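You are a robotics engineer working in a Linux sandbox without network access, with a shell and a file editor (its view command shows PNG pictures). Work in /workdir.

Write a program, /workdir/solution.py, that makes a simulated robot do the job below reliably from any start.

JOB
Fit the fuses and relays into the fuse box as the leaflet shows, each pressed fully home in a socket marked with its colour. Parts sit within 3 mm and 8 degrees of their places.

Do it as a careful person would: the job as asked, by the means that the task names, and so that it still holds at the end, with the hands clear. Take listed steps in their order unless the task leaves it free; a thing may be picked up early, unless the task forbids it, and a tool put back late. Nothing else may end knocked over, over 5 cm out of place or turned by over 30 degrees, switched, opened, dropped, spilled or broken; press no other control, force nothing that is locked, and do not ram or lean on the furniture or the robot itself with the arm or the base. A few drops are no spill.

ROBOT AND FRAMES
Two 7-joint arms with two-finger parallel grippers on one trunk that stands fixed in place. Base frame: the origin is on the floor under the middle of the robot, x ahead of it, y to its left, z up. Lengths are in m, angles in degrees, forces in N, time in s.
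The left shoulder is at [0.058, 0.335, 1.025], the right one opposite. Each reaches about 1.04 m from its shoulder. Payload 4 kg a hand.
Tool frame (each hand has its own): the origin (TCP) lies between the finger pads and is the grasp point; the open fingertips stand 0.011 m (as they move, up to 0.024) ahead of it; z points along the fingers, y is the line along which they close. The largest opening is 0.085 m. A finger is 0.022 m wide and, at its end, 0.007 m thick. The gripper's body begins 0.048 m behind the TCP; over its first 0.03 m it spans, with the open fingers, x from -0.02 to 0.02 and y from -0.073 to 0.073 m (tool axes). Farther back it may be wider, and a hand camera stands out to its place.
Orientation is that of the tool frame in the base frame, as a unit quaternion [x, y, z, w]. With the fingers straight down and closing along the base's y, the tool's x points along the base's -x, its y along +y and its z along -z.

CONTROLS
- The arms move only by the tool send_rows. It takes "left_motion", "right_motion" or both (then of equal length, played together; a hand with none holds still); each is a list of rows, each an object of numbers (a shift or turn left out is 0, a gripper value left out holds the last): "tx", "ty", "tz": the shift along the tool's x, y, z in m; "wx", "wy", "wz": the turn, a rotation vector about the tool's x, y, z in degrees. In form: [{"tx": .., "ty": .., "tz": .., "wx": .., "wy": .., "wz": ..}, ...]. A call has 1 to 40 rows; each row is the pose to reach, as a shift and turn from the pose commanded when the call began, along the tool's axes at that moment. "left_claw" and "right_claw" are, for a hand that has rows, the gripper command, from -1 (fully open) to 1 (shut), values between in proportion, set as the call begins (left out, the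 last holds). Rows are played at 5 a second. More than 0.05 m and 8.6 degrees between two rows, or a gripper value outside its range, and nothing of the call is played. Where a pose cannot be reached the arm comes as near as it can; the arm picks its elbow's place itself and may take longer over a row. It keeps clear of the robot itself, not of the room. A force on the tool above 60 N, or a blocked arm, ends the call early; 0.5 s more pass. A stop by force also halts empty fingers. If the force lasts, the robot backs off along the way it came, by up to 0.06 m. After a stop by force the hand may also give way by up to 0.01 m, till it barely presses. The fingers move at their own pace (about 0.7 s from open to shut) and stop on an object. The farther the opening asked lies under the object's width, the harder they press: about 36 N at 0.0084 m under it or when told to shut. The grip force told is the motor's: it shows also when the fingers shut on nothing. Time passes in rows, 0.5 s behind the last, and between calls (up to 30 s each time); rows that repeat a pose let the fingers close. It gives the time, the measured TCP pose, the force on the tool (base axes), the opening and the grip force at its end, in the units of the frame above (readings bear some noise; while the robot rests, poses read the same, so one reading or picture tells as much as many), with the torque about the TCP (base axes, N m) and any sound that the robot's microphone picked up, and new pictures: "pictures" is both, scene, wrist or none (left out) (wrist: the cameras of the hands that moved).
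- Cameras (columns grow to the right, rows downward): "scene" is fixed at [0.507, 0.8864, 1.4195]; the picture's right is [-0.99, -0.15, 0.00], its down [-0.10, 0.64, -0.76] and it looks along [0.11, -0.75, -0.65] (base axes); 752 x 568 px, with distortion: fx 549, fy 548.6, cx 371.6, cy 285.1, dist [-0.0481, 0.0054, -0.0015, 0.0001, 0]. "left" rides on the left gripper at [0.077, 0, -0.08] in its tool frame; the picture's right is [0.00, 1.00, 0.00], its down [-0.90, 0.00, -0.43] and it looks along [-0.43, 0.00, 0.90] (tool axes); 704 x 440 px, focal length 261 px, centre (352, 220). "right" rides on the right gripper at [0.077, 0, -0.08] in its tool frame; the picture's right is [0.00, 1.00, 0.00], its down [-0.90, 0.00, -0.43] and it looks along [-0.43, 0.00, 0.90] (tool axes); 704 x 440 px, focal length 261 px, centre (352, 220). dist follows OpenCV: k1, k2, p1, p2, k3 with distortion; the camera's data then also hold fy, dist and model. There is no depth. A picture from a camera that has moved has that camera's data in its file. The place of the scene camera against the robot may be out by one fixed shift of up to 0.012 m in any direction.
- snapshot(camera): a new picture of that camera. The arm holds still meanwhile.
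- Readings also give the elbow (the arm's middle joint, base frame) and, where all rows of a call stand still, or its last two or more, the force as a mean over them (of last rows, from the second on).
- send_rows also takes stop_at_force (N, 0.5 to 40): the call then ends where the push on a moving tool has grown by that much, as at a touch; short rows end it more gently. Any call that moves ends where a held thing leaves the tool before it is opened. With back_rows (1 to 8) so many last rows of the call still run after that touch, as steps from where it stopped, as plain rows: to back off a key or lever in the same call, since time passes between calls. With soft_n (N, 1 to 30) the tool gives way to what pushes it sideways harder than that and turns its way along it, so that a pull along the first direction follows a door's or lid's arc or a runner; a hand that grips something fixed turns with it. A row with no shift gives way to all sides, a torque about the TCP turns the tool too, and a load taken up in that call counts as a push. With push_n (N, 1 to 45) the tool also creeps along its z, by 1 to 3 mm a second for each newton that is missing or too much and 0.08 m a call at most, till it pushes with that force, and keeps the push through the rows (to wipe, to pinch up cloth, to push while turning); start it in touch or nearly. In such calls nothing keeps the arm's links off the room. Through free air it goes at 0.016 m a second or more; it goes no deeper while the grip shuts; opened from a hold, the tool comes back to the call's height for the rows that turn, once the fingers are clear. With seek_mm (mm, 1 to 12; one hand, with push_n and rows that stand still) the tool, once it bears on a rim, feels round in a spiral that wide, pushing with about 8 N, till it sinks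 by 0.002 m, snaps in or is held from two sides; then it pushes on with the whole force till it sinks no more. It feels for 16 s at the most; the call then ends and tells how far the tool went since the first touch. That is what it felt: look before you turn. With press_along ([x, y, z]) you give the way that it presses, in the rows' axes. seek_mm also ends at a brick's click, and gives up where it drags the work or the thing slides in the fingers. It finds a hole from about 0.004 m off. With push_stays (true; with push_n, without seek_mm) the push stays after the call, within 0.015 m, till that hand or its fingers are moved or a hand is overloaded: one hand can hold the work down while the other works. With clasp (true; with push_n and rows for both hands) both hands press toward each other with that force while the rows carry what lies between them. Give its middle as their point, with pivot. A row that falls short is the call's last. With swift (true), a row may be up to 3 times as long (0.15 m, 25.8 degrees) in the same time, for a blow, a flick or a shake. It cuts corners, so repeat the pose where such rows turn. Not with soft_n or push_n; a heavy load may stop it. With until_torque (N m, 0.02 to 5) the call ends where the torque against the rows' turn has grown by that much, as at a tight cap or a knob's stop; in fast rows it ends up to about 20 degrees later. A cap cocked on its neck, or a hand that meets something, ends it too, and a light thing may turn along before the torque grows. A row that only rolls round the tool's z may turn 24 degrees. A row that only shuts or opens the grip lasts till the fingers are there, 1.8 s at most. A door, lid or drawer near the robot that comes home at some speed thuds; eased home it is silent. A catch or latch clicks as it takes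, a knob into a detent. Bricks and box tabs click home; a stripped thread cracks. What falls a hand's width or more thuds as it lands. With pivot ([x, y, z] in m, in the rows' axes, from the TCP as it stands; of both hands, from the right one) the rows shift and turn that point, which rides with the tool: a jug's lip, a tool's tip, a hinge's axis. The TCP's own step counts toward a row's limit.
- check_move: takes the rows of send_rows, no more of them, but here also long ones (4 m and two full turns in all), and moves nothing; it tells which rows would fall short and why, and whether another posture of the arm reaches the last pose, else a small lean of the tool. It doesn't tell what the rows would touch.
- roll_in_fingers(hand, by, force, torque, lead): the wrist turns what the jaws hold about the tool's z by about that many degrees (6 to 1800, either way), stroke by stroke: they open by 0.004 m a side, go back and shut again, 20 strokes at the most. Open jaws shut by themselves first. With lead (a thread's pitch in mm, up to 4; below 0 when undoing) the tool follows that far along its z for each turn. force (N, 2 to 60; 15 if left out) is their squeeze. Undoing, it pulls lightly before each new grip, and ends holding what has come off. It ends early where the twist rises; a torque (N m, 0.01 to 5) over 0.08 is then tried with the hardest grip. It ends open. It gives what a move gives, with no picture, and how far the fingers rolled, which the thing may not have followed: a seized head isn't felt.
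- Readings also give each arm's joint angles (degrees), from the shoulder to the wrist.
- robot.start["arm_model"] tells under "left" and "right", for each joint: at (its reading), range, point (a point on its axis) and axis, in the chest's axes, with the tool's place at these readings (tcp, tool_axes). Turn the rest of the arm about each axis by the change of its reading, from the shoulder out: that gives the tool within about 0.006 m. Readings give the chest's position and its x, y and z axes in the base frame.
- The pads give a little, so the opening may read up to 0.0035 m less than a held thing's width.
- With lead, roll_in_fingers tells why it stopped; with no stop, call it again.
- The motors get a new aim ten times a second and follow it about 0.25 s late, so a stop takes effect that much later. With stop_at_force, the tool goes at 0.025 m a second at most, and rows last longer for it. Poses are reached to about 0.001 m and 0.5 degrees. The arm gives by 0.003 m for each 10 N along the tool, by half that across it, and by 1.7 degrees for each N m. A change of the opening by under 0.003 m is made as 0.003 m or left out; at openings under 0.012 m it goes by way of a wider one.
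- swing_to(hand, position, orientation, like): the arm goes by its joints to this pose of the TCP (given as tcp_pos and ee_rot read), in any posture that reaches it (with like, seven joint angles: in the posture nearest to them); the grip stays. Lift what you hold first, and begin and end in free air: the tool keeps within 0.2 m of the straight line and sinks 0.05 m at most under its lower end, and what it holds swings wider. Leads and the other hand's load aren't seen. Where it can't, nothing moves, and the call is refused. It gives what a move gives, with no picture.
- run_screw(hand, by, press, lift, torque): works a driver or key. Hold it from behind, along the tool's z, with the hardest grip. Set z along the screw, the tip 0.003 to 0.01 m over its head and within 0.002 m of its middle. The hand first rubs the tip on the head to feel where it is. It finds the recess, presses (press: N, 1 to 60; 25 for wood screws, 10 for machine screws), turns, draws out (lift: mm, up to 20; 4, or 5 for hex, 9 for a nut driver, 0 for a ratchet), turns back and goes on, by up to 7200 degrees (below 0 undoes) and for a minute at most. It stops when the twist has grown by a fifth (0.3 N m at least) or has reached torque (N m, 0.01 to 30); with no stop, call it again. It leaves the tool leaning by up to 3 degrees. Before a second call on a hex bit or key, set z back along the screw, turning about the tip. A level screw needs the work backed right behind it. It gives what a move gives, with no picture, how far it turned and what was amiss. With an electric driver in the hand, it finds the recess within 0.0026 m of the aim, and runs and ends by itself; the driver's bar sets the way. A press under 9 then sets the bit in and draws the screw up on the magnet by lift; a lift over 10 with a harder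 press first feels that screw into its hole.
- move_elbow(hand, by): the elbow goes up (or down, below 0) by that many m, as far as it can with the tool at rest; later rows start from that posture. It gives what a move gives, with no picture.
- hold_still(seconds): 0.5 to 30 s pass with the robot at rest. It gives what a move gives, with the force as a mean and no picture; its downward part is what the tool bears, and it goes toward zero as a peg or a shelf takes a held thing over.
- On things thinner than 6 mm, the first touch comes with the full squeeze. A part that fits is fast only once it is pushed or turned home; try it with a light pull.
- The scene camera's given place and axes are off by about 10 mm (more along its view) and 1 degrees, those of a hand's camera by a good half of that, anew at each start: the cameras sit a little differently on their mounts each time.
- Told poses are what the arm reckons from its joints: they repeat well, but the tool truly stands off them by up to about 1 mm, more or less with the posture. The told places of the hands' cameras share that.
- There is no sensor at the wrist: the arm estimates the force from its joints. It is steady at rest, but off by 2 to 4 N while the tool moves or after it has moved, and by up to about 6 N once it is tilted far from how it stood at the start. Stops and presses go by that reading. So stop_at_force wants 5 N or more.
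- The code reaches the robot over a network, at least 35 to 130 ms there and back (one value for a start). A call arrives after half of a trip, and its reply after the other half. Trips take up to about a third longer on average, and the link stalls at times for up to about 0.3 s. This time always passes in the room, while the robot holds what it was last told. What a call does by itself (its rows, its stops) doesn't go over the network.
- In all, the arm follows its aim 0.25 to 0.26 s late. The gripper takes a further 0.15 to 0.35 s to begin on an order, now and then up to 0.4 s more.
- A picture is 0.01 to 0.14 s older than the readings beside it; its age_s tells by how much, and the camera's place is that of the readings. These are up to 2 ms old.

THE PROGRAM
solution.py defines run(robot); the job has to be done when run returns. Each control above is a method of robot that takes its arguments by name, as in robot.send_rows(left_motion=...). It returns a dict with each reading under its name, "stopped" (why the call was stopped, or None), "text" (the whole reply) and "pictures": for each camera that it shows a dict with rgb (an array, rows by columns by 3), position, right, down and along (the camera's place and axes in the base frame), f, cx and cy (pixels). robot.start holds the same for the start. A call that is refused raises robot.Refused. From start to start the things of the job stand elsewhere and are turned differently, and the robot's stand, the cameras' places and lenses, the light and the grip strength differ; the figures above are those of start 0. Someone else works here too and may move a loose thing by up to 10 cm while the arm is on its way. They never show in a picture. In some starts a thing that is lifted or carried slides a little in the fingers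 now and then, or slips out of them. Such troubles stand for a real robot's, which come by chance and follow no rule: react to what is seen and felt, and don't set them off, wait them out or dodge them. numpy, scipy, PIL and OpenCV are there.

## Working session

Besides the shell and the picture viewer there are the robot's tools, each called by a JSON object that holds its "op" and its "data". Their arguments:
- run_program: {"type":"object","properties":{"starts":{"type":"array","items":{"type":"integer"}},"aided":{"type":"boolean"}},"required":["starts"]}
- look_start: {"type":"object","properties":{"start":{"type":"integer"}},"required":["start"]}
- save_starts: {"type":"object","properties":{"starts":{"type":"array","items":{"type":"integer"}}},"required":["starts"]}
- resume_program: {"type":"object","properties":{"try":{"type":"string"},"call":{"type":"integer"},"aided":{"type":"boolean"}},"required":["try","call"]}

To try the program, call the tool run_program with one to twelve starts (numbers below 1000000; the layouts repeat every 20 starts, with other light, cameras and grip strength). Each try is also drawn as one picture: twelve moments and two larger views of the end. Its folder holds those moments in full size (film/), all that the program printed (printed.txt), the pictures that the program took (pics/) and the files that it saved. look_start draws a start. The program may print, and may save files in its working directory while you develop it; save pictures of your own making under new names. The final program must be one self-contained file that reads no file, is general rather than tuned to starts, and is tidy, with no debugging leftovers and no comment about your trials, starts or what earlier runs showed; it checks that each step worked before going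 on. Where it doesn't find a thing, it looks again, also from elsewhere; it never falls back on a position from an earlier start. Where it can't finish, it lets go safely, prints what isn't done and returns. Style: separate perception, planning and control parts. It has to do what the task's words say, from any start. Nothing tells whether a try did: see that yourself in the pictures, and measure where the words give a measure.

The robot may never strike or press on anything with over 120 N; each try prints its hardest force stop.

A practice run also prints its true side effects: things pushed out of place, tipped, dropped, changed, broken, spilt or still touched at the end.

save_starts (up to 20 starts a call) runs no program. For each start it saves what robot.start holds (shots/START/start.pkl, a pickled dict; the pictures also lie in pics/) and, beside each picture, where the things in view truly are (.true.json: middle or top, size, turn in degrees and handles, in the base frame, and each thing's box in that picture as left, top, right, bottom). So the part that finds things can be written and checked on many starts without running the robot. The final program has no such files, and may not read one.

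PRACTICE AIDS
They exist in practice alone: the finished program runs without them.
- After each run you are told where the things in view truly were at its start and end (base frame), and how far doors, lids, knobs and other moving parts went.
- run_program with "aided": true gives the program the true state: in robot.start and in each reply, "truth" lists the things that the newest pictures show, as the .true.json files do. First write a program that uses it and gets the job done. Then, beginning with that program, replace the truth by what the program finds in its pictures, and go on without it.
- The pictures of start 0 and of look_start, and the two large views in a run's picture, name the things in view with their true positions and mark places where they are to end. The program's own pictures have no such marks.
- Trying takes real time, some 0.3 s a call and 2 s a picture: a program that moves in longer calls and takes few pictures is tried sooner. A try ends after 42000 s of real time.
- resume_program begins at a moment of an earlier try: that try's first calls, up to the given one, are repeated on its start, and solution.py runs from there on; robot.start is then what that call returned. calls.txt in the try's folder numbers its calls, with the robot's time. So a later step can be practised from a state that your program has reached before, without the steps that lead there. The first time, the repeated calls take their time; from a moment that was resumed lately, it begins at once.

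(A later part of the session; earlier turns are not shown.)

{"op": "run_program", "data": {"starts": [0,2,4,6,9,13,14,16]}}

```text
start 0: the program ran to its end; ended at 1723 s after 1222 calls; force stops 0; side effects: none; picture: runs/014_start0/film.png
truly, at the start (base frame, m): ten amp fuse middle [0.557, 0.112, 0.748], turned -102.0 degrees; fifteen amp fuse middle [0.713, 0.551, 0.743], turned 63.0 degrees; five amp fuse middle [0.714, 0.503, 0.743], turned -132.0 degrees; twenty amp fuse middle [0.815, 0.402, 0.748], turned 110.0 degrees; thirty amp fuse middle [0.689, 0.314, 0.748], turned 10.0 degrees; fifteen amp fuse middle [0.758, 0.232, 0.748], turned 116.0 degrees; ten amp fuse middle [0.805, 0.36, 0.748], turned 27.0 degrees; thirty amp fuse middle [0.613, 0.45, 0.748], turned 115.0 degrees; five amp fuse middle [0.635, 0.382, 0.748], turned 97.0 degrees; twenty amp fuse middle [0.788, 0.266, 0.748], turned 76.0 degrees; large forty amp fuse middle [0.732, -0.172, 0.749], turned -31.0 degrees; large sixty amp fuse middle [0.51, -0.2, 0.744], turned -11.0 degrees; large fifty amp fuse middle [0.798, -0.147, 0.749], turned 149.0 degrees; large forty amp fuse middle [0.65, -0.275, 0.749], turned 77.0 degrees; horn relay middle [0.562, -0.14, 0.759], turned -167.0 degrees; fan relay middle [0.746, -0.279, 0.759], turned 166.0 degrees
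truly, at the end (base frame, m): ten amp fuse middle [0.558, 0.112, 0.748], turned -102.0 degrees; fifteen amp fuse middle [0.684, 0.17, 0.794], turned 90.0 degrees; five amp fuse middle [0.638, 0.118, 0.794], turned 90.0 degrees; twenty amp fuse middle [0.638, 0.092, 0.794], turned 90.0 degrees; thirty amp fuse middle [0.684, 0.118, 0.794], turned 90.0 degrees; fifteen amp fuse middle [0.585, -0.049, 0.748], turned 2.0 degrees; ten amp fuse middle [0.684, 0.144, 0.794], turned 90.0 degrees; thirty amp fuse middle [0.638, 0.066, 0.794], turned 90.0 degrees; five amp fuse middle [0.685, 0.092, 0.794], turned 90.0 degrees; twenty amp fuse middle [0.684, 0.066, 0.794], turned 90.0 degrees; large forty amp fuse middle [0.64, 0.014, 0.801], turned -91.0 degrees; large sixty amp fuse middle [0.64, -0.016, 0.801], turned -90.0 degrees; large fifty amp fuse middle [0.69, 0.014, 0.801], turned -91.0 degrees; large forty amp fuse middle [0.691, -0.016, 0.802], turned -90.0 degrees; horn relay middle [0.743, 0.16, 0.809], turned 180.0 degrees; fan relay middle [0.742, 0.1, 0.804], turned -180.0 degrees
too many hitches
calls 1222 cpu 323 wall 2782 hitches 15

start 2: the program ran to its end; ended at 1226 s after 962 calls; force stops 0; side effects: fuse pan is still touched; picture: runs/014_start2/film.png
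truly, at the start (base frame, m): ten amp fuse middle [0.64, 0.371, 0.748], turned 165.0 degrees; fifteen amp fuse middle [0.518, 0.103, 0.743], turned -165.0 degrees; five amp fuse middle [0.694, 0.261, 0.748], turned -135.0 degrees; twenty amp fuse middle [0.513, 0.061, 0.743], turned -170.0 degrees; thirty amp fuse middle [0.642, 0.283, 0.748], turned -144.0 degrees; fifteen amp fuse middle [0.797, 0.364, 0.748], turned -114.0 degrees; ten amp fuse middle [0.683, 0.303, 0.748], turned 169.0 degrees; thirty amp fuse middle [0.809, 0.091, 0.748], turned 103.0 degrees; five amp fuse middle [0.73, 0.419, 0.748], turned 27.0 degrees; twenty amp fuse middle [0.656, 0.196, 0.748], turned 171.0 degrees; large forty amp fuse middle [0.776, -0.251, 0.749], turned 21.0 degrees; large sixty amp fuse middle [0.806, -0.053, 0.749], turned -5.0 degrees; large fifty amp fuse middle [0.558, -0.303, 0.749], turned 107.0 degrees; large forty amp fuse middle [0.728, -0.148, 0.749], turned -86.0 degrees; horn relay middle [0.632, -0.374, 0.759], turned 42.0 degrees; fan relay middle [0.742, -0.298, 0.759], turned 153.0 degrees
truly, at the end (base frame, m): ten amp fuse middle [0.64, 0.371, 0.748], turned 168.0 degrees; fifteen amp fuse middle [0.518, 0.103, 0.743], turned -165.0 degrees; five amp fuse middle [0.694, 0.261, 0.748], turned -146.0 degrees; twenty amp fuse middle [0.513, 0.061, 0.743], turned -170.0 degrees; thirty amp fuse middle [0.642, 0.283, 0.748], turned -153.0 degrees; fifteen amp fuse middle [0.797, 0.364, 0.748], turned -129.0 degrees; ten amp fuse middle [0.683, 0.303, 0.748], turned 172.0 degrees; thirty amp fuse middle [0.79, 0.303, 0.748], turned 177.0 degrees; five amp fuse middle [0.73, 0.419, 0.748], turned 40.0 degrees; twenty amp fuse middle [0.656,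 0.195, 0.748], turned 173.0 degrees; large forty amp fuse middle [0.634, -0.041, 0.802], turned -87.0 degrees; large sixty amp fuse middle [0.832, -0.033, 0.749], turned 180.0 degrees; large fifty amp fuse middle [0.683, -0.037, 0.801], turned -87.0 degrees; large forty amp fuse middle [0.685, -0.068, 0.802], turned -87.0 degrees; horn relay middle [0.726, 0.111, 0.804], turned -176.0 degrees; fan relay middle [0.73, 0.052, 0.804], turned -176.0 degrees
too many hitches
calls 962 cpu 293 wall 2060 hitches 15

start 4: the program ran to its end; ended at 1265 s after 942 calls; force stops 3, the hardest at 73 N; side effects: fuse box tipped; picture: runs/014_start4/film.png
truly, at the start (base frame, m): ten amp fuse middle [0.775, 0.292, 0.748], turned 159.0 degrees; fifteen amp fuse middle [0.557, 0.323, 0.748], turned 163.0 degrees; five amp fuse middle [0.557, 0.019, 0.748], turned 135.0 degrees; twenty amp fuse middle [0.793, 0.329, 0.748], turned 72.0 degrees; thirty amp fuse middle [0.785, 0.203, 0.748], turned -139.0 degrees; fifteen amp fuse middle [0.553, 0.062, 0.748], turned 67.0 degrees; ten amp fuse middle [0.707, 0.372, 0.748], turned 113.0 degrees; thirty amp fuse middle [0.758, 0.259, 0.748], turned 6.0 degrees; five amp fuse middle [0.686, 0.166, 0.748], turned -142.0 degrees; twenty amp fuse middle [0.545, 0.25, 0.748], turned 150.0 degrees; large forty amp fuse middle [0.698, -0.189, 0.749], turned -84.0 degrees; large sixty amp fuse middle [0.798, -0.252, 0.749], turned 134.0 degrees; large fifty amp fuse middle [0.641, -0.405, 0.749], turned 166.0 degrees; large forty amp fuse middle [0.573, -0.319, 0.749], turned 6.0 degrees; horn relay middle [0.793, -0.328, 0.759], turned -135.0 degrees; fan relay middle [0.748, -0.208, 0.759], turned -26.0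 degrees
truly, at the end (base frame, m): ten amp fuse middle [0.775, 0.292, 0.748], turned 160.0 degrees; fifteen amp fuse middle [0.557, 0.323, 0.748], turned 164.0 degrees; five amp fuse middle [0.557, 0.019, 0.748], turned 137.0 degrees; twenty amp fuse middle [0.793, 0.329, 0.748], turned 75.0 degrees; thirty amp fuse middle [0.785, 0.203, 0.748], turned -140.0 degrees; fifteen amp fuse middle [0.553, 0.062, 0.748], turned 69.0 degrees; ten amp fuse middle [0.707, 0.372, 0.748], turned 116.0 degrees; thirty amp fuse middle [0.758, 0.259, 0.748], turned 5.0 degrees; five amp fuse middle [0.686, 0.166, 0.748], turned -143.0 degrees; twenty amp fuse middle [0.545, 0.25, 0.748], turned 152.0 degrees; large forty amp fuse middle [0.698, -0.192, 0.749], turned -95.0 degrees; large sixty amp fuse middle [0.798, -0.252, 0.749], turned 137.0 degrees; large fifty amp fuse middle [0.748, -0.354, 0.749], turned -174.0 degrees; large forty amp fuse middle [0.573, -0.319, 0.749], turned 5.0 degrees; horn relay middle [0.636, -0.25, 0.771], turned 150.0 degrees; fan relay middle [0.665, -0.198, 0.773], turned 150.0 degrees
too many hitches
calls 942 cpu 342 wall 2151 hitches 15

start 6: the program ran to its end; ended at 1561 s after 1181 calls; force stops 0; side effects: none; picture: runs/014_start6/film.png
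truly, at the start (base frame, m): ten amp fuse middle [0.748, 0.312, 0.748], turned -65.0 degrees; fifteen amp fuse middle [0.796, 0.471, 0.748], turned 30.0 degrees; five amp fuse middle [0.626, 0.445, 0.748], turned 60.0 degrees; twenty amp fuse middle [0.551, 0.249, 0.748], turned 47.0 degrees; thirty amp fuse middle [0.774, 0.234, 0.748], turned 52.0 degrees; fifteen amp fuse middle [0.735, 0.468, 0.748], turned -85.0 degrees; ten amp fuse middle [0.685, 0.457, 0.748], turned -104.0 degrees; thirty amp fuse middle [0.571, 0.468, 0.748], turned -79.0 degrees; five amp fuse middle [0.568, 0.379, 0.748], turned 22.0 degrees; twenty amp fuse middle [0.516, 0.29, 0.743], turned -136.0 degrees; large forty amp fuse middle [0.739, -0.153, 0.749], turned 142.0 degrees; large sixty amp fuse middle [0.55, -0.163, 0.749], turned -88.0 degrees; large fifty amp fuse middle [0.77, -0.284, 0.749], turned -81.0 degrees; large forty amp fuse middle [0.764, -0.099, 0.749], turned -137.0 degrees; horn relay middle [0.688, -0.333, 0.761], turned 111.0 degrees; fan relay middle [0.557, 0.013, 0.759], turned -107.0 degrees
truly, at the end (base frame, m): ten amp fuse middle [0.638, 0.17, 0.794], turned 90.0 degrees; fifteen amp fuse middle [0.639, 0.144, 0.794], turned 89.0 degrees; five amp fuse middle [0.639, 0.118, 0.794], turned 90.0 degrees; twenty amp fuse middle [0.685, 0.066, 0.794], turned 90.0 degrees; thirty amp fuse middle [0.685, 0.118, 0.794], turned 90.0 degrees; fifteen amp fuse middle [0.685, 0.17, 0.794], turned 90.0 degrees; ten amp fuse middle [0.685, 0.144, 0.794], turned 90.0 degrees; thirty amp fuse middle [0.638, 0.066, 0.794], turned 90.0 degrees; five amp fuse middle [0.685, 0.092, 0.794], turned 90.0 degrees; twenty amp fuse middle [0.638, 0.092, 0.794], turned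 90.0 degrees; large forty amp fuse middle [0.641, 0.014, 0.801], turned -90.0 degrees; large sixty amp fuse middle [0.64, -0.016, 0.801], turned -90.0 degrees; large fifty amp fuse middle [0.69, 0.014, 0.802], turned -90.0 degrees; large forty amp fuse middle [0.691, -0.016, 0.802], turned -90.0 degrees; horn relay middle [0.742, 0.16, 0.805], turned 180.0 degrees; fan relay middle [0.742, 0.1, 0.804], turned 90.0 degrees
calls 1181 cpu 142 wall 2577 hitches 3

start 9: the program ran to its end; ended at 369 s after 290 calls; force stops 0; side effects: pump relay is still touched; picture: runs/014_start9/film.png
truly, at the start (base frame, m): ten amp fuse middle [0.56, 0.354, 0.748], turned 154.0 degrees; fifteen amp fuse middle [0.689, 0.46, 0.748], turned -64.0 degrees; five amp fuse middle [0.787, 0.48, 0.748], turned -117.0 degrees; twenty amp fuse middle [0.504, 0.452, 0.743], turned 0.0 degrees; thirty amp fuse middle [0.549, 0.456, 0.748], turned -50.0 degrees; fifteen amp fuse middle [0.801, 0.379, 0.748], turned 56.0 degrees; ten amp fuse middle [0.758, 0.285, 0.748], turned 143.0 degrees; thirty amp fuse middle [0.569, 0.247, 0.748], turned 119.0 degrees; five amp fuse middle [0.639, 0.283, 0.748], turned -139.0 degrees; twenty amp fuse middle [0.793, 0.314, 0.748], turned 53.0 degrees; large forty amp fuse middle [0.745, -0.134, 0.749], turned 164.0 degrees; large sixty amp fuse middle [0.512, -0.071, 0.744], turned -98.0 degrees; large fifty amp fuse middle [0.634, -0.277, 0.749], turned 171.0 degrees; large forty amp fuse middle [0.72, -0.214, 0.749], turned -93.0 degrees; horn relay middle [0.81, -0.122, 0.759], turned 159.0 degrees; fan relay middle [0.563, -0.2, 0.759], turned -121.0 degrees
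truly, at the end (base frame, m): ten amp fuse middle [0.56, 0.354, 0.748], turned 153.0 degrees; fifteen amp fuse middle [0.689, 0.46, 0.748], turned -62.0 degrees; five amp fuse middle [0.787, 0.48, 0.748], turned -113.0 degrees; twenty amp fuse middle [0.504, 0.452, 0.743], turned 0.0 degrees; thirty amp fuse middle [0.549, 0.456, 0.748], turned -48.0 degrees; fifteen amp fuse middle [0.801, 0.379, 0.748], turned 53.0 degrees; ten amp fuse middle [0.758, 0.285, 0.748], turned 141.0 degrees; thirty amp fuse middle [0.569, 0.247, 0.748], turned 116.0 degrees; five amp fuse middle [0.639, 0.283, 0.748], turned -136.0 degrees; twenty amp fuse middle [0.793, 0.314, 0.748], turned 50.0 degrees; large forty amp fuse middle [0.745, -0.134, 0.749], turned 163.0 degrees; large sixty amp fuse middle [0.512, -0.071, 0.744], turned -98.0 degrees; large fifty amp fuse middle [0.634, -0.277, 0.749], turned 171.0 degrees; large forty amp fuse middle [0.72, -0.214, 0.749], turned -88.0 degrees; horn relay middle [0.796, -0.217, 0.759], turned 28.0 degrees; fan relay middle [0.742, 0.15, 0.804], turned 180.0 degrees
too many hitches
calls 290 cpu 59 wall 590 hitches 15

start 13: the program ran to its end; ended at 1120 s after 863 calls; force stops 0; side effects: none; picture: runs/014_start13/film.png
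truly, at the start (base frame, m): ten amp fuse middle [0.629, 0.058, 0.748], turned -169.0 degrees; fifteen amp fuse middle [0.702, 0.088, 0.748], turned 179.0 degrees; five amp fuse middle [0.56, 0.209, 0.748], turned -158.0 degrees; twenty amp fuse middle [0.582, 0.123, 0.748], turned 16.0 degrees; thirty amp fuse middle [0.638, 0.237, 0.748], turned -31.0 degrees; fifteen amp fuse middle [0.813, 0.028, 0.748], turned 103.0 degrees; ten amp fuse middle [0.735, 0.276, 0.748], turned 80.0 degrees; thirty amp fuse middle [0.504, 0.112, 0.743], turned 75.0 degrees; five amp fuse middle [0.821, 0.163, 0.748], turned 36.0 degrees; twenty amp fuse middle [0.755, 0.244, 0.748], turned 99.0 degrees; large forty amp fuse middle [0.761, -0.428, 0.749], turned -124.0 degrees; large sixty amp fuse middle [0.726, -0.435, 0.749], turned -99.0 degrees; large fifty amp fuse middle [0.641, -0.426, 0.749], turned -138.0 degrees; large forty amp fuse middle [0.781, -0.606, 0.744], turned -96.0 degrees; horn relay middle [0.76, -0.334, 0.759], turned 75.0 degrees; fan relay middle [0.561, -0.454, 0.759], turned 42.0 degrees
truly, at the end (base frame, m): ten amp fuse middle [0.639, -0.03, 0.794], turned 90.0 degrees; fifteen amp fuse middle [0.639, -0.056, 0.794], turned 90.0 degrees; five amp fuse middle [0.639, -0.082, 0.794], turned 90.0 degrees; twenty amp fuse middle [0.685, -0.134, 0.794], turned -90.0 degrees; thirty amp fuse middle [0.639, -0.134, 0.794], turned 91.0 degrees; fifteen amp fuse middle [0.685, -0.03, 0.794], turned 90.0 degrees; ten amp fuse middle [0.685, -0.056, 0.794], turned 90.0 degrees; thirty amp fuse middle [0.684, -0.082, 0.794], turned 90.0 degrees; five amp fuse middle [0.684, -0.108, 0.794], turned 90.0 degrees; twenty amp fuse middle [0.639, -0.108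, 0.794], turned 91.0 degrees; large forty amp fuse middle [0.64, -0.186, 0.802], turned -90.0 degrees; large sixty amp fuse middle [0.641, -0.216, 0.801], turned -89.0 degrees; large fifty amp fuse middle [0.69, -0.186, 0.802], turned -90.0 degrees; large forty amp fuse middle [0.69, -0.216, 0.802], turned -91.0 degrees; horn relay middle [0.742, -0.04, 0.804], turned 180.0 degrees; fan relay middle [0.742, -0.1, 0.804], turned 180.0 degrees
calls 863 cpu 77 wall 1920 hitches 0

start 14: the program ran to its end; ended at 2822 s after 2130 calls; force stops 0; side effects: none; picture: runs/014_start14/film.png
truly, at the start (base frame, m): ten amp fuse middle [0.76, 0.133, 0.748], turned 2.0 degrees; fifteen amp fuse middle [0.688, 0.159, 0.748], turned 155.0 degrees; five amp fuse middle [0.563, 0.057, 0.748], turned 32.0 degrees; twenty amp fuse middle [0.766, 0.198, 0.748], turned -163.0 degrees; thirty amp fuse middle [0.513, 0.014, 0.743], turned 68.0 degrees; fifteen amp fuse middle [0.779, 0.326, 0.748], turned 24.0 degrees; ten amp fuse middle [0.739, 0.422, 0.743], turned 19.0 degrees; thirty amp fuse middle [0.707, 0.213, 0.748], turned 4.0 degrees; five amp fuse middle [0.549, 0.374, 0.748], turned -21.0 degrees; twenty amp fuse middle [0.592, 0.374, 0.748], turned -174.0 degrees; large forty amp fuse middle [0.759, -0.308, 0.749], turned 162.0 degrees; large sixty amp fuse middle [0.68, -0.432, 0.749], turned 176.0 degrees; large fifty amp fuse middle [0.748, -0.205, 0.749], turned -139.0 degrees; large forty amp fuse middle [0.549, -0.051, 0.749], turned 86.0 degrees; horn relay middle [0.562, -0.261, 0.759], turned 91.0 degrees; fan relay middle [0.645, -0.303, 0.759], turned 107.0 degrees
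truly, at the end (base frame, m): five amp fuse middle [0.684, -0.008, 0.794], turned 90.0 degrees; twenty amp fuse middle [0.684, -0.034, 0.794], turned -90.0 degrees; fifteen amp fuse middle [0.685, 0.07, 0.794], turned 90.0 degrees; ten amp fuse middle [0.684, 0.044, 0.794], turned 90.0 degrees; thirty amp fuse middle [0.684, 0.018, 0.794], turned 90.0 degrees; large forty amp fuse middle [0.69, -0.116, 0.802], turned -89.0 degrees; large sixty amp fuse middle [0.641, -0.116, 0.802], turned -90.0 degrees; large fifty amp fuse middle [0.69, -0.086, 0.802], turned -90.0 degrees; large forty amp fuse middle [0.64, -0.086, 0.802], turned -90.0 degrees; horn relay middle [0.742, 0.06, 0.804], turned -180.0 degrees; fan relay middle [0.742, 0.0, 0.804], turned 1.0 degrees; fog relay middle [0.742, -0.06, 0.805], turned -180.0 degrees; pump relay middle [0.742, -0.12, 0.804], turned 180.0 degrees
calls 2130 cpu 619 wall 4405 hitches 7

start 16: the program ran to its end; ended at 2698 s after 2134 calls; force stops 0; side effects: none; picture: runs/014_start16/film.png
truly, at the start (base frame, m): ten amp fuse middle [0.758, 0.404, 0.748], turned 98.0 degrees; fifteen amp fuse middle [0.693, 0.436, 0.748], turned -135.0 degrees; five amp fuse middle [0.641, 0.329, 0.748], turned -40.0 degrees; twenty amp fuse middle [0.627, 0.28, 0.748], turned -44.0 degrees; thirty amp fuse middle [0.762, 0.237, 0.748], turned -30.0 degrees; fifteen amp fuse middle [0.788, 0.421, 0.748], turned -23.0 degrees; ten amp fuse middle [0.625, 0.429, 0.748], turned -64.0 degrees; thirty amp fuse middle [0.766, 0.275, 0.748], turned -150.0 degrees; five amp fuse middle [0.556, 0.349, 0.748], turned 17.0 degrees; twenty amp fuse middle [0.55, 0.27, 0.748], turned 163.0 degrees; large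 forty amp fuse middle [0.783, -0.109, 0.749], turned -171.0 degrees; large sixty amp fuse middle [0.548, -0.318, 0.749], turned -88.0 degrees; large fifty amp fuse middle [0.802, -0.374, 0.744], turned 93.0 degrees; large forty amp fuse middle [0.774, -0.177, 0.749], turned -9.0 degrees; horn relay middle [0.545, 0.063, 0.761], turned 7.0 degrees; fan relay middle [0.581, -0.157, 0.759], turned 67.0 degrees
truly, at the end (base frame, m): ten amp fuse middle [0.638, 0.17, 0.794], turned 90.0 degrees; fifteen amp fuse middle [0.638, 0.144, 0.794], turned 90.0 degrees; five amp fuse middle [0.684, 0.092, 0.794], turned 90.0 degrees; twenty amp fuse middle [0.638, 0.092, 0.794], turned 90.0 degrees; thirty amp fuse middle [0.684, 0.118, 0.794], turned 90.0 degrees; fifteen amp fuse middle [0.684, 0.17, 0.794], turned 90.0 degrees; ten amp fuse middle [0.685, 0.144, 0.794], turned 90.0 degrees; thirty amp fuse middle [0.639, 0.066, 0.794], turned 90.0 degrees; five amp fuse middle [0.638, 0.118, 0.794], turned 90.0 degrees; twenty amp fuse middle [0.685, 0.066, 0.794], turned 90.0 degrees; large forty amp fuse middle [0.641, -0.002, 0.8], turned -85.0 degrees; large sixty amp fuse middle [0.64, -0.016, 0.802], turned -89.0 degrees; large fifty amp fuse middle [0.69, 0.014, 0.802], turned -91.0 degrees; large forty amp fuse middle [0.64, 0.014, 0.801], turned -90.0 degrees; horn relay middle [0.742, 0.16, 0.804], turned 180.0 degrees; fan relay middle [0.742, 0.1, 0.804], turned 179.0 degrees
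not done: orange large fuse (step 3)
calls 2134 cpu 645 wall 4071 hitches 7
```

```bash
cd /workdir && ls runs | tail -12 && wc -l dev/src/*.py
```

```text
013_start0
013_start13
013_start4
013_start9
014_start0
014_start13
014_start14
014_start16
014_start2
014_start4
014_start6
014_start9
   304 dev/src/a_model.py
   242 dev/src/b_box.py
   376 dev/src/c_parts.py
   271 dev/src/d_kin.py
   277 dev/src/e_plan.py
   246 dev/src/f_arm.py
   424 dev/src/g_job.py
  2140 total
```

```bash
cd /workdir && cat dev/src/g_job.py
```

```text
# ======================================================================================
# Control: the job
# ======================================================================================

SURVEY_SPOTS = np.array([(0.09, 0.06), (-0.14, 0.04), (-0.14, 0.19), (0.06, 0.22), (0.06, 0.37), (-0.14, 0.35),
                         (-0.14, 0.51), (0.04, 0.51)])
AIM_GAP = 4 * MM
RIM_GAP = 1.5 * MM
AIM_OFFSETS = MM * np.array([(-0.4, 0, 0), (-0.4, 1.2, 0), (-0.4, -1.2, 0), (0.6, 0, 0)])


class Job:
    """Holds what is known of the box and the loose parts, and works through the sockets."""

    def __init__(self, robot):
        first_guess = pose(place=[-0.68, 0.0, -0.78])
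        self.arms = [Arm(robot, hand, first_guess) for hand in HANDS]
        self.arms[0].other, self.arms[1].other = self.arms[::-1]
        self.sockets = leaflet_sockets()
        self.parts = []
        self.in_hand = None
        self.failed_picks = []
        self.unsure_of = []
        self.surveys = 0
        self.box_known = False
        self.hitched = False

    def terrain(self, without=None):
        terrain = Terrain().with_parts(part for part in self.parts if part is not without)
        terrain.add(self.standing)
        return terrain

    @property
    def standing(self):
        """What stands on the box and may hide its labels."""
        return box_blocks(self.sockets)

    @property
    def open_sockets(self):
        return [socket for socket in self.sockets if not socket.filled]

    # ---- finding things

    def get_bearings(self):
        self.parts, self.unsure_of = [], []
        self.find_box(self.arms[0])
        for arm in self.arms:
            self.calibrate(arm)
        self.survey()
        self.box_known = True

    def find_box(self, arm):
        """Looks along the table until the box is found, and takes its frame for both arms."""
        for y in (0.0, 0.25, -0.25, 0.1, -0.1):
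            arm.travel(looking_at(np.array([-0.04, y, 0]), tool_axes(0, 25), 0.3), self.terrain(), FULL_OPENING)
            view = arm.look()
            box, score = search_box(view, np.arange(-0.05, 0.051, 0.0125), np.arange(-30, 31, 3))
            view.camera = inverse(box) @ view.camera
            found = fit_to_labels(view, self.standing, trust=0.01)
            dbg("find_box", box=box, score=score, found=found is not None)
            if found:
                for each in self.arms:
                    each.move_box(box)
                return
        raise Hitch("the fuse box was not found")

    def calibrate(self, arm):
        """Views the labels from several sides to learn where the arm's camera really sits."""
        sights = []
        for heading, tilt, distance in ((0, 25, 0.19), (20, 25, 0.17), (0, 42, 0.19), (-40, 8, 0.17), (-70, 25, 0.19),
                                        (-70, 52, 0.19)):
            goal = looking_at(np.array([-0.02, 0.0, 0]), tool_axes(heading * arm.side, tilt), distance)
            if not arm.can_reach(goal):
                continue
            arm.travel(goal, self.terrain(), FULL_OPENING)
            view = arm.look()
            box, score = search_box(view, np.arange(-0.03, 0.031, 0.0075), (-2, 0, 2))
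            view.camera = inverse(box) @ view.camera
            edges = fit_to_labels(view, self.standing, trust=0.01)
            dbg("calib", box=box, score=score, n_edges=edges and len(edges.points), hand=arm.hand)
            if edges:
                sights.append(arm.sight(edges))
        if len(sights) < 4:
            raise Hitch("the labels were not seen well enough")
        arm.learn(sights, arm.opening)
        arm.mask_margin = 3

    def survey(self):
        """Looks over the whole work area from above, each time from other places."""
        shift = 0.03 * about(UP, 137.5 * self.surveys)[:2, 0] * (self.surveys > 0)
        stations = [(arm, spot) for arm in self.arms for spot in SURVEY_SPOTS * [1, arm.side] + shift]
        self.renew_parts(WORK_AREA, stations, 0.235, 45)

    def survey_near(self, place, reach=0.125):
        """Looks closely at the surroundings of a place, each time from other sides."""
        spots = place[:2] + 0.08 * about(UP, 137.5 * self.surveys + np.arange(0, 360, 72.0))[:, :2, 0]
        arm = min(self.arms, key=lambda each: np.linalg.norm(each.rest[:3, 3] - place))
        area = Block(tuple(np.maximum(place - [reach, reach, 1], WORK_AREA.low)),
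                     tuple(np.minimum(place + [reach, reach, 1], WORK_AREA.high)))
        over_box = HOUSING.holds(place * [1, 1, 0], 0.12)
        self.renew_parts(area, [(arm, np.minimum(spot, [0.08, 1])) for spot in spots], 0.22 if over_box else 0.18, 20)

    def renew_parts(self, area, stations, height, tries):
        """Takes a view from above at each station (an arm and a spot) and renews the parts known in the area."""
        views = []
        self.surveys += 1
        for arm, spot in stations:
            goal = looking_at(np.array([*spot, FLOOR_Z]), tool_axes(0, 25), height)
            if arm.can_reach(goal):
                arm.travel(goal, self.terrain(), 0.004)
                views.append(arm.look())
                dbg("survey", hand=arm.hand, camera=views[-1].camera)
        kept = [part for part in self.parts
                if not area.holds(part.place, -0.01) or len(nearest_views(part.place, views, [HOUSING])) < 2]
        finds = find_parts(views, self.sockets, area, tries) if views else []
        self.parts = name_parts(kept + [find for find in finds if not any(map(find.overlaps, kept))], self.sockets)
        dbg("parts", parts=[(p.kind.name, p.frame, p.quality, p.paint, p.colour) for p in self.parts], area=(area.low, area.high))

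    # ---- taking, laying down and drawing out

    def approach(self, plan):
        """Looks at the part closely from two places and hovers over it. Tells whether the plan still holds for it."""
        arm, part, terrain = plan.arm, plan.part, self.terrain()
        hover, opening, views = raised(plan.pick, HOVER), plan.opening if plan.width else 0.04, []
        for goals in ([side_step(arm, hover, terrain), hover, plan.pick], [hover, plan.pick]):
            arm.travel(goals[0], terrain, opening, goals[1:])
            views.append(arm.look())
        frame, share = relocate(part, views)
        distance, angle = gap_between(frame, part.frame)
        dbg("hover", kind=part.kind.name, colour=part.colour, old=part.frame, frame=frame, share=share, moved=(distance * 1e3, angle),
            paint=paint(part.kind, frame, views))
        if share < 0.45:
            self.unsure_of.append(part.place)
            raise Hitch(f"the {part} is not where it was seen")
        plan.pick, part.frame = frame @ inverse(part.frame) @ plan.pick, frame
        return distance < 3 * MM and angle < 6

    def lower(self, plan):
        """Brings the fingers down round the part."""
        arm = plan.arm
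        arm.glide(raised(plan.pick, HOVER / 2 + plan.part.kind.half[2]), opening=plan.opening)
        if abs(arm.opening - plan.opening) > 1.5 * MM:
            arm.set_fingers(plan.opening)
        arm.glide(plan.pick, 5 * MM, stop_at_force=10)
        dbg("lowered", off=(arm.pose - plan.pick)[:3, 3] * 1e3, force=arm.force)
        if gap_between(arm.pose, plan.pick)[0] > 2.5 * MM:
            raise Hitch(f"the fingers met something beside the {plan.part}")

    def take(self, plan):
        arm, part = plan.arm, plan.part
        self.unsure_of.append(part.place)
        self.lower(plan)
        arm.set_fingers(0.0)
        dbg("shut", opening=arm.opening, width=plan.width)
        if not plan.least_width < arm.opening < plan.width + 2 * MM:
            arm.set_fingers(plan.opening)
            raise Hitch(f"the fingers did not shut on the {part} as planned")
        plan.grip = plan.grip @ pose(place=(inverse(plan.pick) @ arm.pose)[:3, 3] * [1, 0, 1])
        arm.load = apply(inverse(plan.grip), skin([part.kind.body, part.kind.plug], 8 * MM))
        self.in_hand = plan
        self.parts.remove(part)
        arm.glide(raised(arm.pose, HOVER))
        self.check_hold()
        self.unsure_of.pop()

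    def check_hold(self):
        if self.in_hand.arm.opening < self.in_hand.least_width:
            raise Hitch(f"the {self.in_hand.part} slipped out of the fingers")

    def let_go(self, spread):
        arm = self.in_hand.arm
        arm.set_fingers(arm.opening + spread)
        arm.load, self.in_hand = NO_POINTS, None
        arm.glide(raised(arm.pose, HOVER))

    def lay(self, put):
        """Sets the held part down with the tool at that pose."""
        plan = self.in_hand
        arm, part = plan.arm, plan.part
        arm.travel(raised(put, HOVER), self.terrain(), then=[put])
        self.check_hold()
        arm.glide(raised(put, 0.02))
        arm.glide(put, 4 * MM, stop_at_force=6)
        dbg("laid", off=(arm.pose - put)[:3, 3] * 1e3, force=arm.force, opening=arm.opening)
        part.frame = levelled(part.kind, (arm.pose @ inverse(plan.grip))[None])[0]
        self.parts.append(part)
        self.let_go(plan.opening - plan.width)

    def drag(self, plan):
        arm, stroke = plan.arm, STROKE * unit((plan.put[:3, 2]) * [1, 1, 0])
        self.unsure_of.append(plan.part.place)
        self.lower(plan)
        pressed = raised(plan.pick, -2 * MM)
        arm.send([pressed, *straight_path(pressed, shifted(pressed, stroke), 3 * MM)], stop_at_force=20)
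        dbg("dragged", off=(arm.pose - plan.pick)[:3, 3] * 1e3, force=arm.force)
        arm.glide(raised(arm.pose, HOVER))
        self.survey_near(self.unsure_of.pop(), 0.06)

    # ---- fitting

    def post_watcher(self, holder, kind, frame):
        """Brings the other hand's camera to where it sees the held part, if there is such a place."""
        watcher, terrain = holder.other, self.terrain()
        watcher.raise_elbow(beyond=50)
        goals = watch_poses(watcher, holder, kind, frame, self.standing, terrain)[:8]
        if not any(watcher.try_routes(goal[None], terrain.widened(BERTH), FULL_OPENING) for goal in goals):
            dbg("note", text="NOWATCH")

    def box_views(self, *arms):
        """Each arm's view, placed by the box's labels, if it shows them. This also keeps the calibration up to date."""
        views = {}
        for arm in arms:
            view = arm.look()
            guess = view.camera
            edges = fit_to_labels(view, self.standing, (5, 3, 2, 1.5))
            dbg("box_view", hand=arm.hand, guess=guess, camera=view.camera, edges=edges and len(edges.points))
            if edges:
                arm.calibration.allow_for_creep(0.3 * MM)
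                arm.learn([arm.sight(edges)])
                views[arm] = view
        if not views:
            self.box_known = False
            raise Hitch("the box's labels were not seen")
        return views

    def see_held(self, socket):
        """The held part's pose as the cameras see it now, relative to its seat in the socket."""
        plan = self.in_hand
        arm = plan.arm
        self.check_hold()
        views = self.box_views(arm, arm.other)
        tool = views[arm].camera @ inverse(arm.mount) if arm in views else arm.pose
        frame, share = locate_held(socket.kind, tool @ inverse(plan.grip), tool, arm.opening, list(views.values()))
        dbg("aim", kind=socket.kind.name, guess=tool @ inverse(plan.grip), frame=frame, share=share, tool=tool, told=arm.pose, hand=arm.hand, opening=arm.opening)
        if share < 0.3:
            raise Hitch(f"the {plan.part} is not seen between the fingers")
        plan.grip = inverse(frame) @ tool
        seat = min(socket.seat @ socket.kind.symmetries, key=lambda twin: gap_between(twin, frame)[1])
        return seat, frame

    def insert(self, arm, put, blades):
        """Feels the blades into the slot and pushes. Tells whether the part snapped home."""
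        for _ in range(2):
            arm.glide(raised(put, blades + RIM_GAP))
        with Push(arm) as push:
            push.deeper(RIM_GAP + 5.5 * MM)
            if push.aim is not None and push.sunk < RIM_GAP + 2.2 * MM:
                push.deeper(1.5 * MM, sway=3 * MM)
            if push.sunk > RIM_GAP + 0.6 * MM:
                push.home(RIM_GAP + blades + 3 * MM, lead_in=RIM_GAP + 1.7 * MM)
        return push.snapped

    def plug_in(self, socket):
        """Aims and pushes until the held part snaps home (True) or is seen to stand in the socket (False)."""
        plan = self.in_hand
        arm, blades = plan.arm, socket.kind.blade_length
        seat, frame = self.see_held(socket)
        for offset in AIM_OFFSETS:
            put = shifted(seat @ inverse(frame) @ arm.pose, offset)
            if gap_between(put, plan.put)[1] > 4 and not has_room(put, socket.kind, self.terrain()):
                raise Hitch(f"the {plan.part} has turned too far in the fingers")
            arm.glide(raised(arm.pose, max(put[2, 3] + blades + AIM_GAP - arm.pose[2, 3], 0)))
            snapped = self.insert(arm, put, blades)
            dbg("inserted", socket=str(socket), entered=snapped, snapped=snapped, miss=(arm.pose - put)[:3, 3] * 1e3, lean=lean(put), opening=arm.opening)
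            if snapped:
                return True
            seat, frame = self.see_held(socket)
            miss = frame[:3, 3] - seat[:3, 3]
            dbg("note", text="at(%.1f %.1f %.1f)" % tuple(miss * 1e3))
            if miss[2] < blades - 3 * MM and np.hypot(*miss[:2]) < 2 * MM:
                return False
        raise Hitch(f"the {plan.part} did not go into its socket")

    def fit(self, socket):
        """Brings the held part to its socket, plugs it in, and sees to it that it is home."""
        plan = self.in_hand
        arm, blades = plan.arm, socket.kind.blade_length
        arm.travel(raised(plan.put, blades + HOVER), self.terrain(), then=[plan.put])
        self.check_hold()
        arm.glide(raised(plan.put, blades + 2 * AIM_GAP))
        self.post_watcher(arm, socket.kind, arm.pose @ inverse(plan.grip))
        snapped = self.plug_in(socket)
        socket.filled = True
        self.let_go(RELEASE)
        height, share = locate_seated(socket, list(self.box_views(arm, arm.other).values()))
        dbg("seated", result=(height, share))
        if snapped and (height < 3 * MM or share < 0.45):
            return
        if share < 0.35 or not self.press(socket):
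            socket.filled = False
            self.unsure_of.append(socket.seat[:3, 3])
            raise Hitch(f"the {plan.part} is not home in its socket")

    def press(self, socket):
        """Presses a part that stands in its socket with the shut fingers. Tells whether it is home."""
        (arm, tool), blades = plan_press(socket, self.arms), socket.kind.blade_length
        arm.travel(raised(tool, blades + 0.02), self.terrain(), 0.0, [tool])
        arm.glide(raised(tool, blades))
        with Push(arm) as push:
            push.home(blades + 3 * MM)
        height = arm.pose[2, 3] - tool[2, 3]
        dbg("pressed", socket=str(socket), snapped=push.snapped, miss=(arm.pose - tool)[:3, 3] * 1e3)
        arm.glide(raised(arm.pose, HOVER))
        return push.snapped or abs(height) < 1.5 * MM

    # ---- choosing and recovering

    def best(self, plans):
        """The best of the plans that can be approached from above and does not repeat a pick that has failed."""
        def is_sound(plan):
            gaps = (gap_between(plan.pick, failed) for failed in self.failed_picks)
            return (all(distance > 5 * MM or angle > 10 for distance, angle in gaps)
                    and plan.arm.can_reach(raised(np.array([plan.pick, plan.put]), 1.5 * HOVER)))
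        return next(filter(is_sound, ranked(plans)), None)

    def parts_for(self, socket):
        return [part for part in self.parts if part.kind is socket.kind and part.colour == socket.colour]

    def socket_for(self, part):
        return next(socket for socket in self.open_sockets if part in self.parts_for(socket))

    def carry_out(self, plan, socket=None):
        """Fits the part into the socket, or else moves it. The pick counts as failed unless all goes well."""
        dbg("plan", what="fit" if socket else "move" if plan.width else "drag", part=str(plan.part), hand=plan.arm.hand, pick=plan.pick, put=plan.put, merit=plan.merit)
        self.failed_picks.append(plan.pick)
        if not self.approach(plan):
            self.failed_picks.pop()
        elif socket:
            self.take(plan)
            self.fit(socket)
            self.failed_picks.clear()
        elif plan.width:
            self.take(plan)
            self.lay(plan.put)
            self.failed_picks.pop()
        else:
            self.drag(plan)

    def rearrange(self, parts):
        """Lays one of the parts down on a better spot, or draws it into the open. Tells whether there was a way."""
        plan = self.best(plan for part in parts for plan in
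                         plan_moves(part, self.socket_for(part), self.terrain(part), self.arms, self.failed_picks))
        plan = plan or self.best(plan for part in parts for plan in plan_drags(part, self.terrain(part), self.arms))
        if plan:
            self.carry_out(plan)
        return plan is not None

    def advance(self, socket):
        """Fits the socket's part, or does one thing toward that."""
        parts = self.parts_for(socket)
        if not parts:
            self.survey()
            return
        plan = self.best(plan for part in parts for plan in plan_fits(part, socket, self.terrain(part), self.arms))
        if plan:
            self.carry_out(plan, socket)
        elif not self.rearrange(parts):
            near = [other for other in self.parts
                    if any(0 < np.linalg.norm(other.place - part.place) < 0.07 for part in parts)]
            if not self.rearrange(near):
                self.failed_picks.clear()
                self.unsure_of.append(parts[0].place)
                raise Hitch(f"there is no way to take the {parts[0]}")

    def free_hands(self):
        """Lifts the hands clear, lays down what is held and notes where a part may have fallen."""
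        plan = self.in_hand
        for arm in self.arms:
            if arm.pose[2, 3] < 0.08:
                arm.glide(raised(arm.pose, HOVER))
        if plan and plan.arm.opening < plan.least_width:
            self.unsure_of.append(plan.arm.pose[:3, 3])
            plan.arm.load, self.in_hand = NO_POINTS, None
        elif plan:
            self.lay(raised(plan.pick, 1.5 * MM))
            self.unsure_of.append(plan.part.place)

    def recover(self):
        """Puts hands and knowledge in order again after a hitch."""
        self.free_hands()
        if not self.box_known:
            self.get_bearings()
        if self.unsure_of:
            while self.unsure_of:
                self.survey_near(self.unsure_of.pop())
            if len(self.parts) < len(self.open_sockets):
                self.survey()
        self.hitched = False

    def persist(self, step, is_done, attempts):
        """Repeats a step until it is done, recovering from each hitch."""
        for _ in range(attempts):
            if is_done():
                break
            try:
                if self.hitched:
                    self.recover()
                if not is_done():
                    step()
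            except Hitch as hitch:
                print(f"trying again: {hitch}")
                dbg("hitch", why=str(hitch))
                self.hitched = True

    def do(self):
        def behind():
            return [part for part in self.parts if BEHIND_BOX.holds(part.place)]

        self.persist(self.get_bearings, lambda: self.box_known, 3)
        if self.box_known:
            self.persist(lambda: self.rearrange(behind()), lambda: not behind(), 4 * len(behind()))
            for socket in 2 * self.sockets:
                self.persist(lambda: self.advance(socket), lambda: socket.filled, 14)
        self.persist(self.free_hands, lambda: not self.in_hand, 3)
        for arm in self.arms:
            self.persist(lambda: arm.travel(arm.rest, self.terrain()), lambda: arm.is_at_rest, 2)
        for socket in self.open_sockets:
            print(f"not done: {socket}")


def run(robot):
    Job(robot).do()
```

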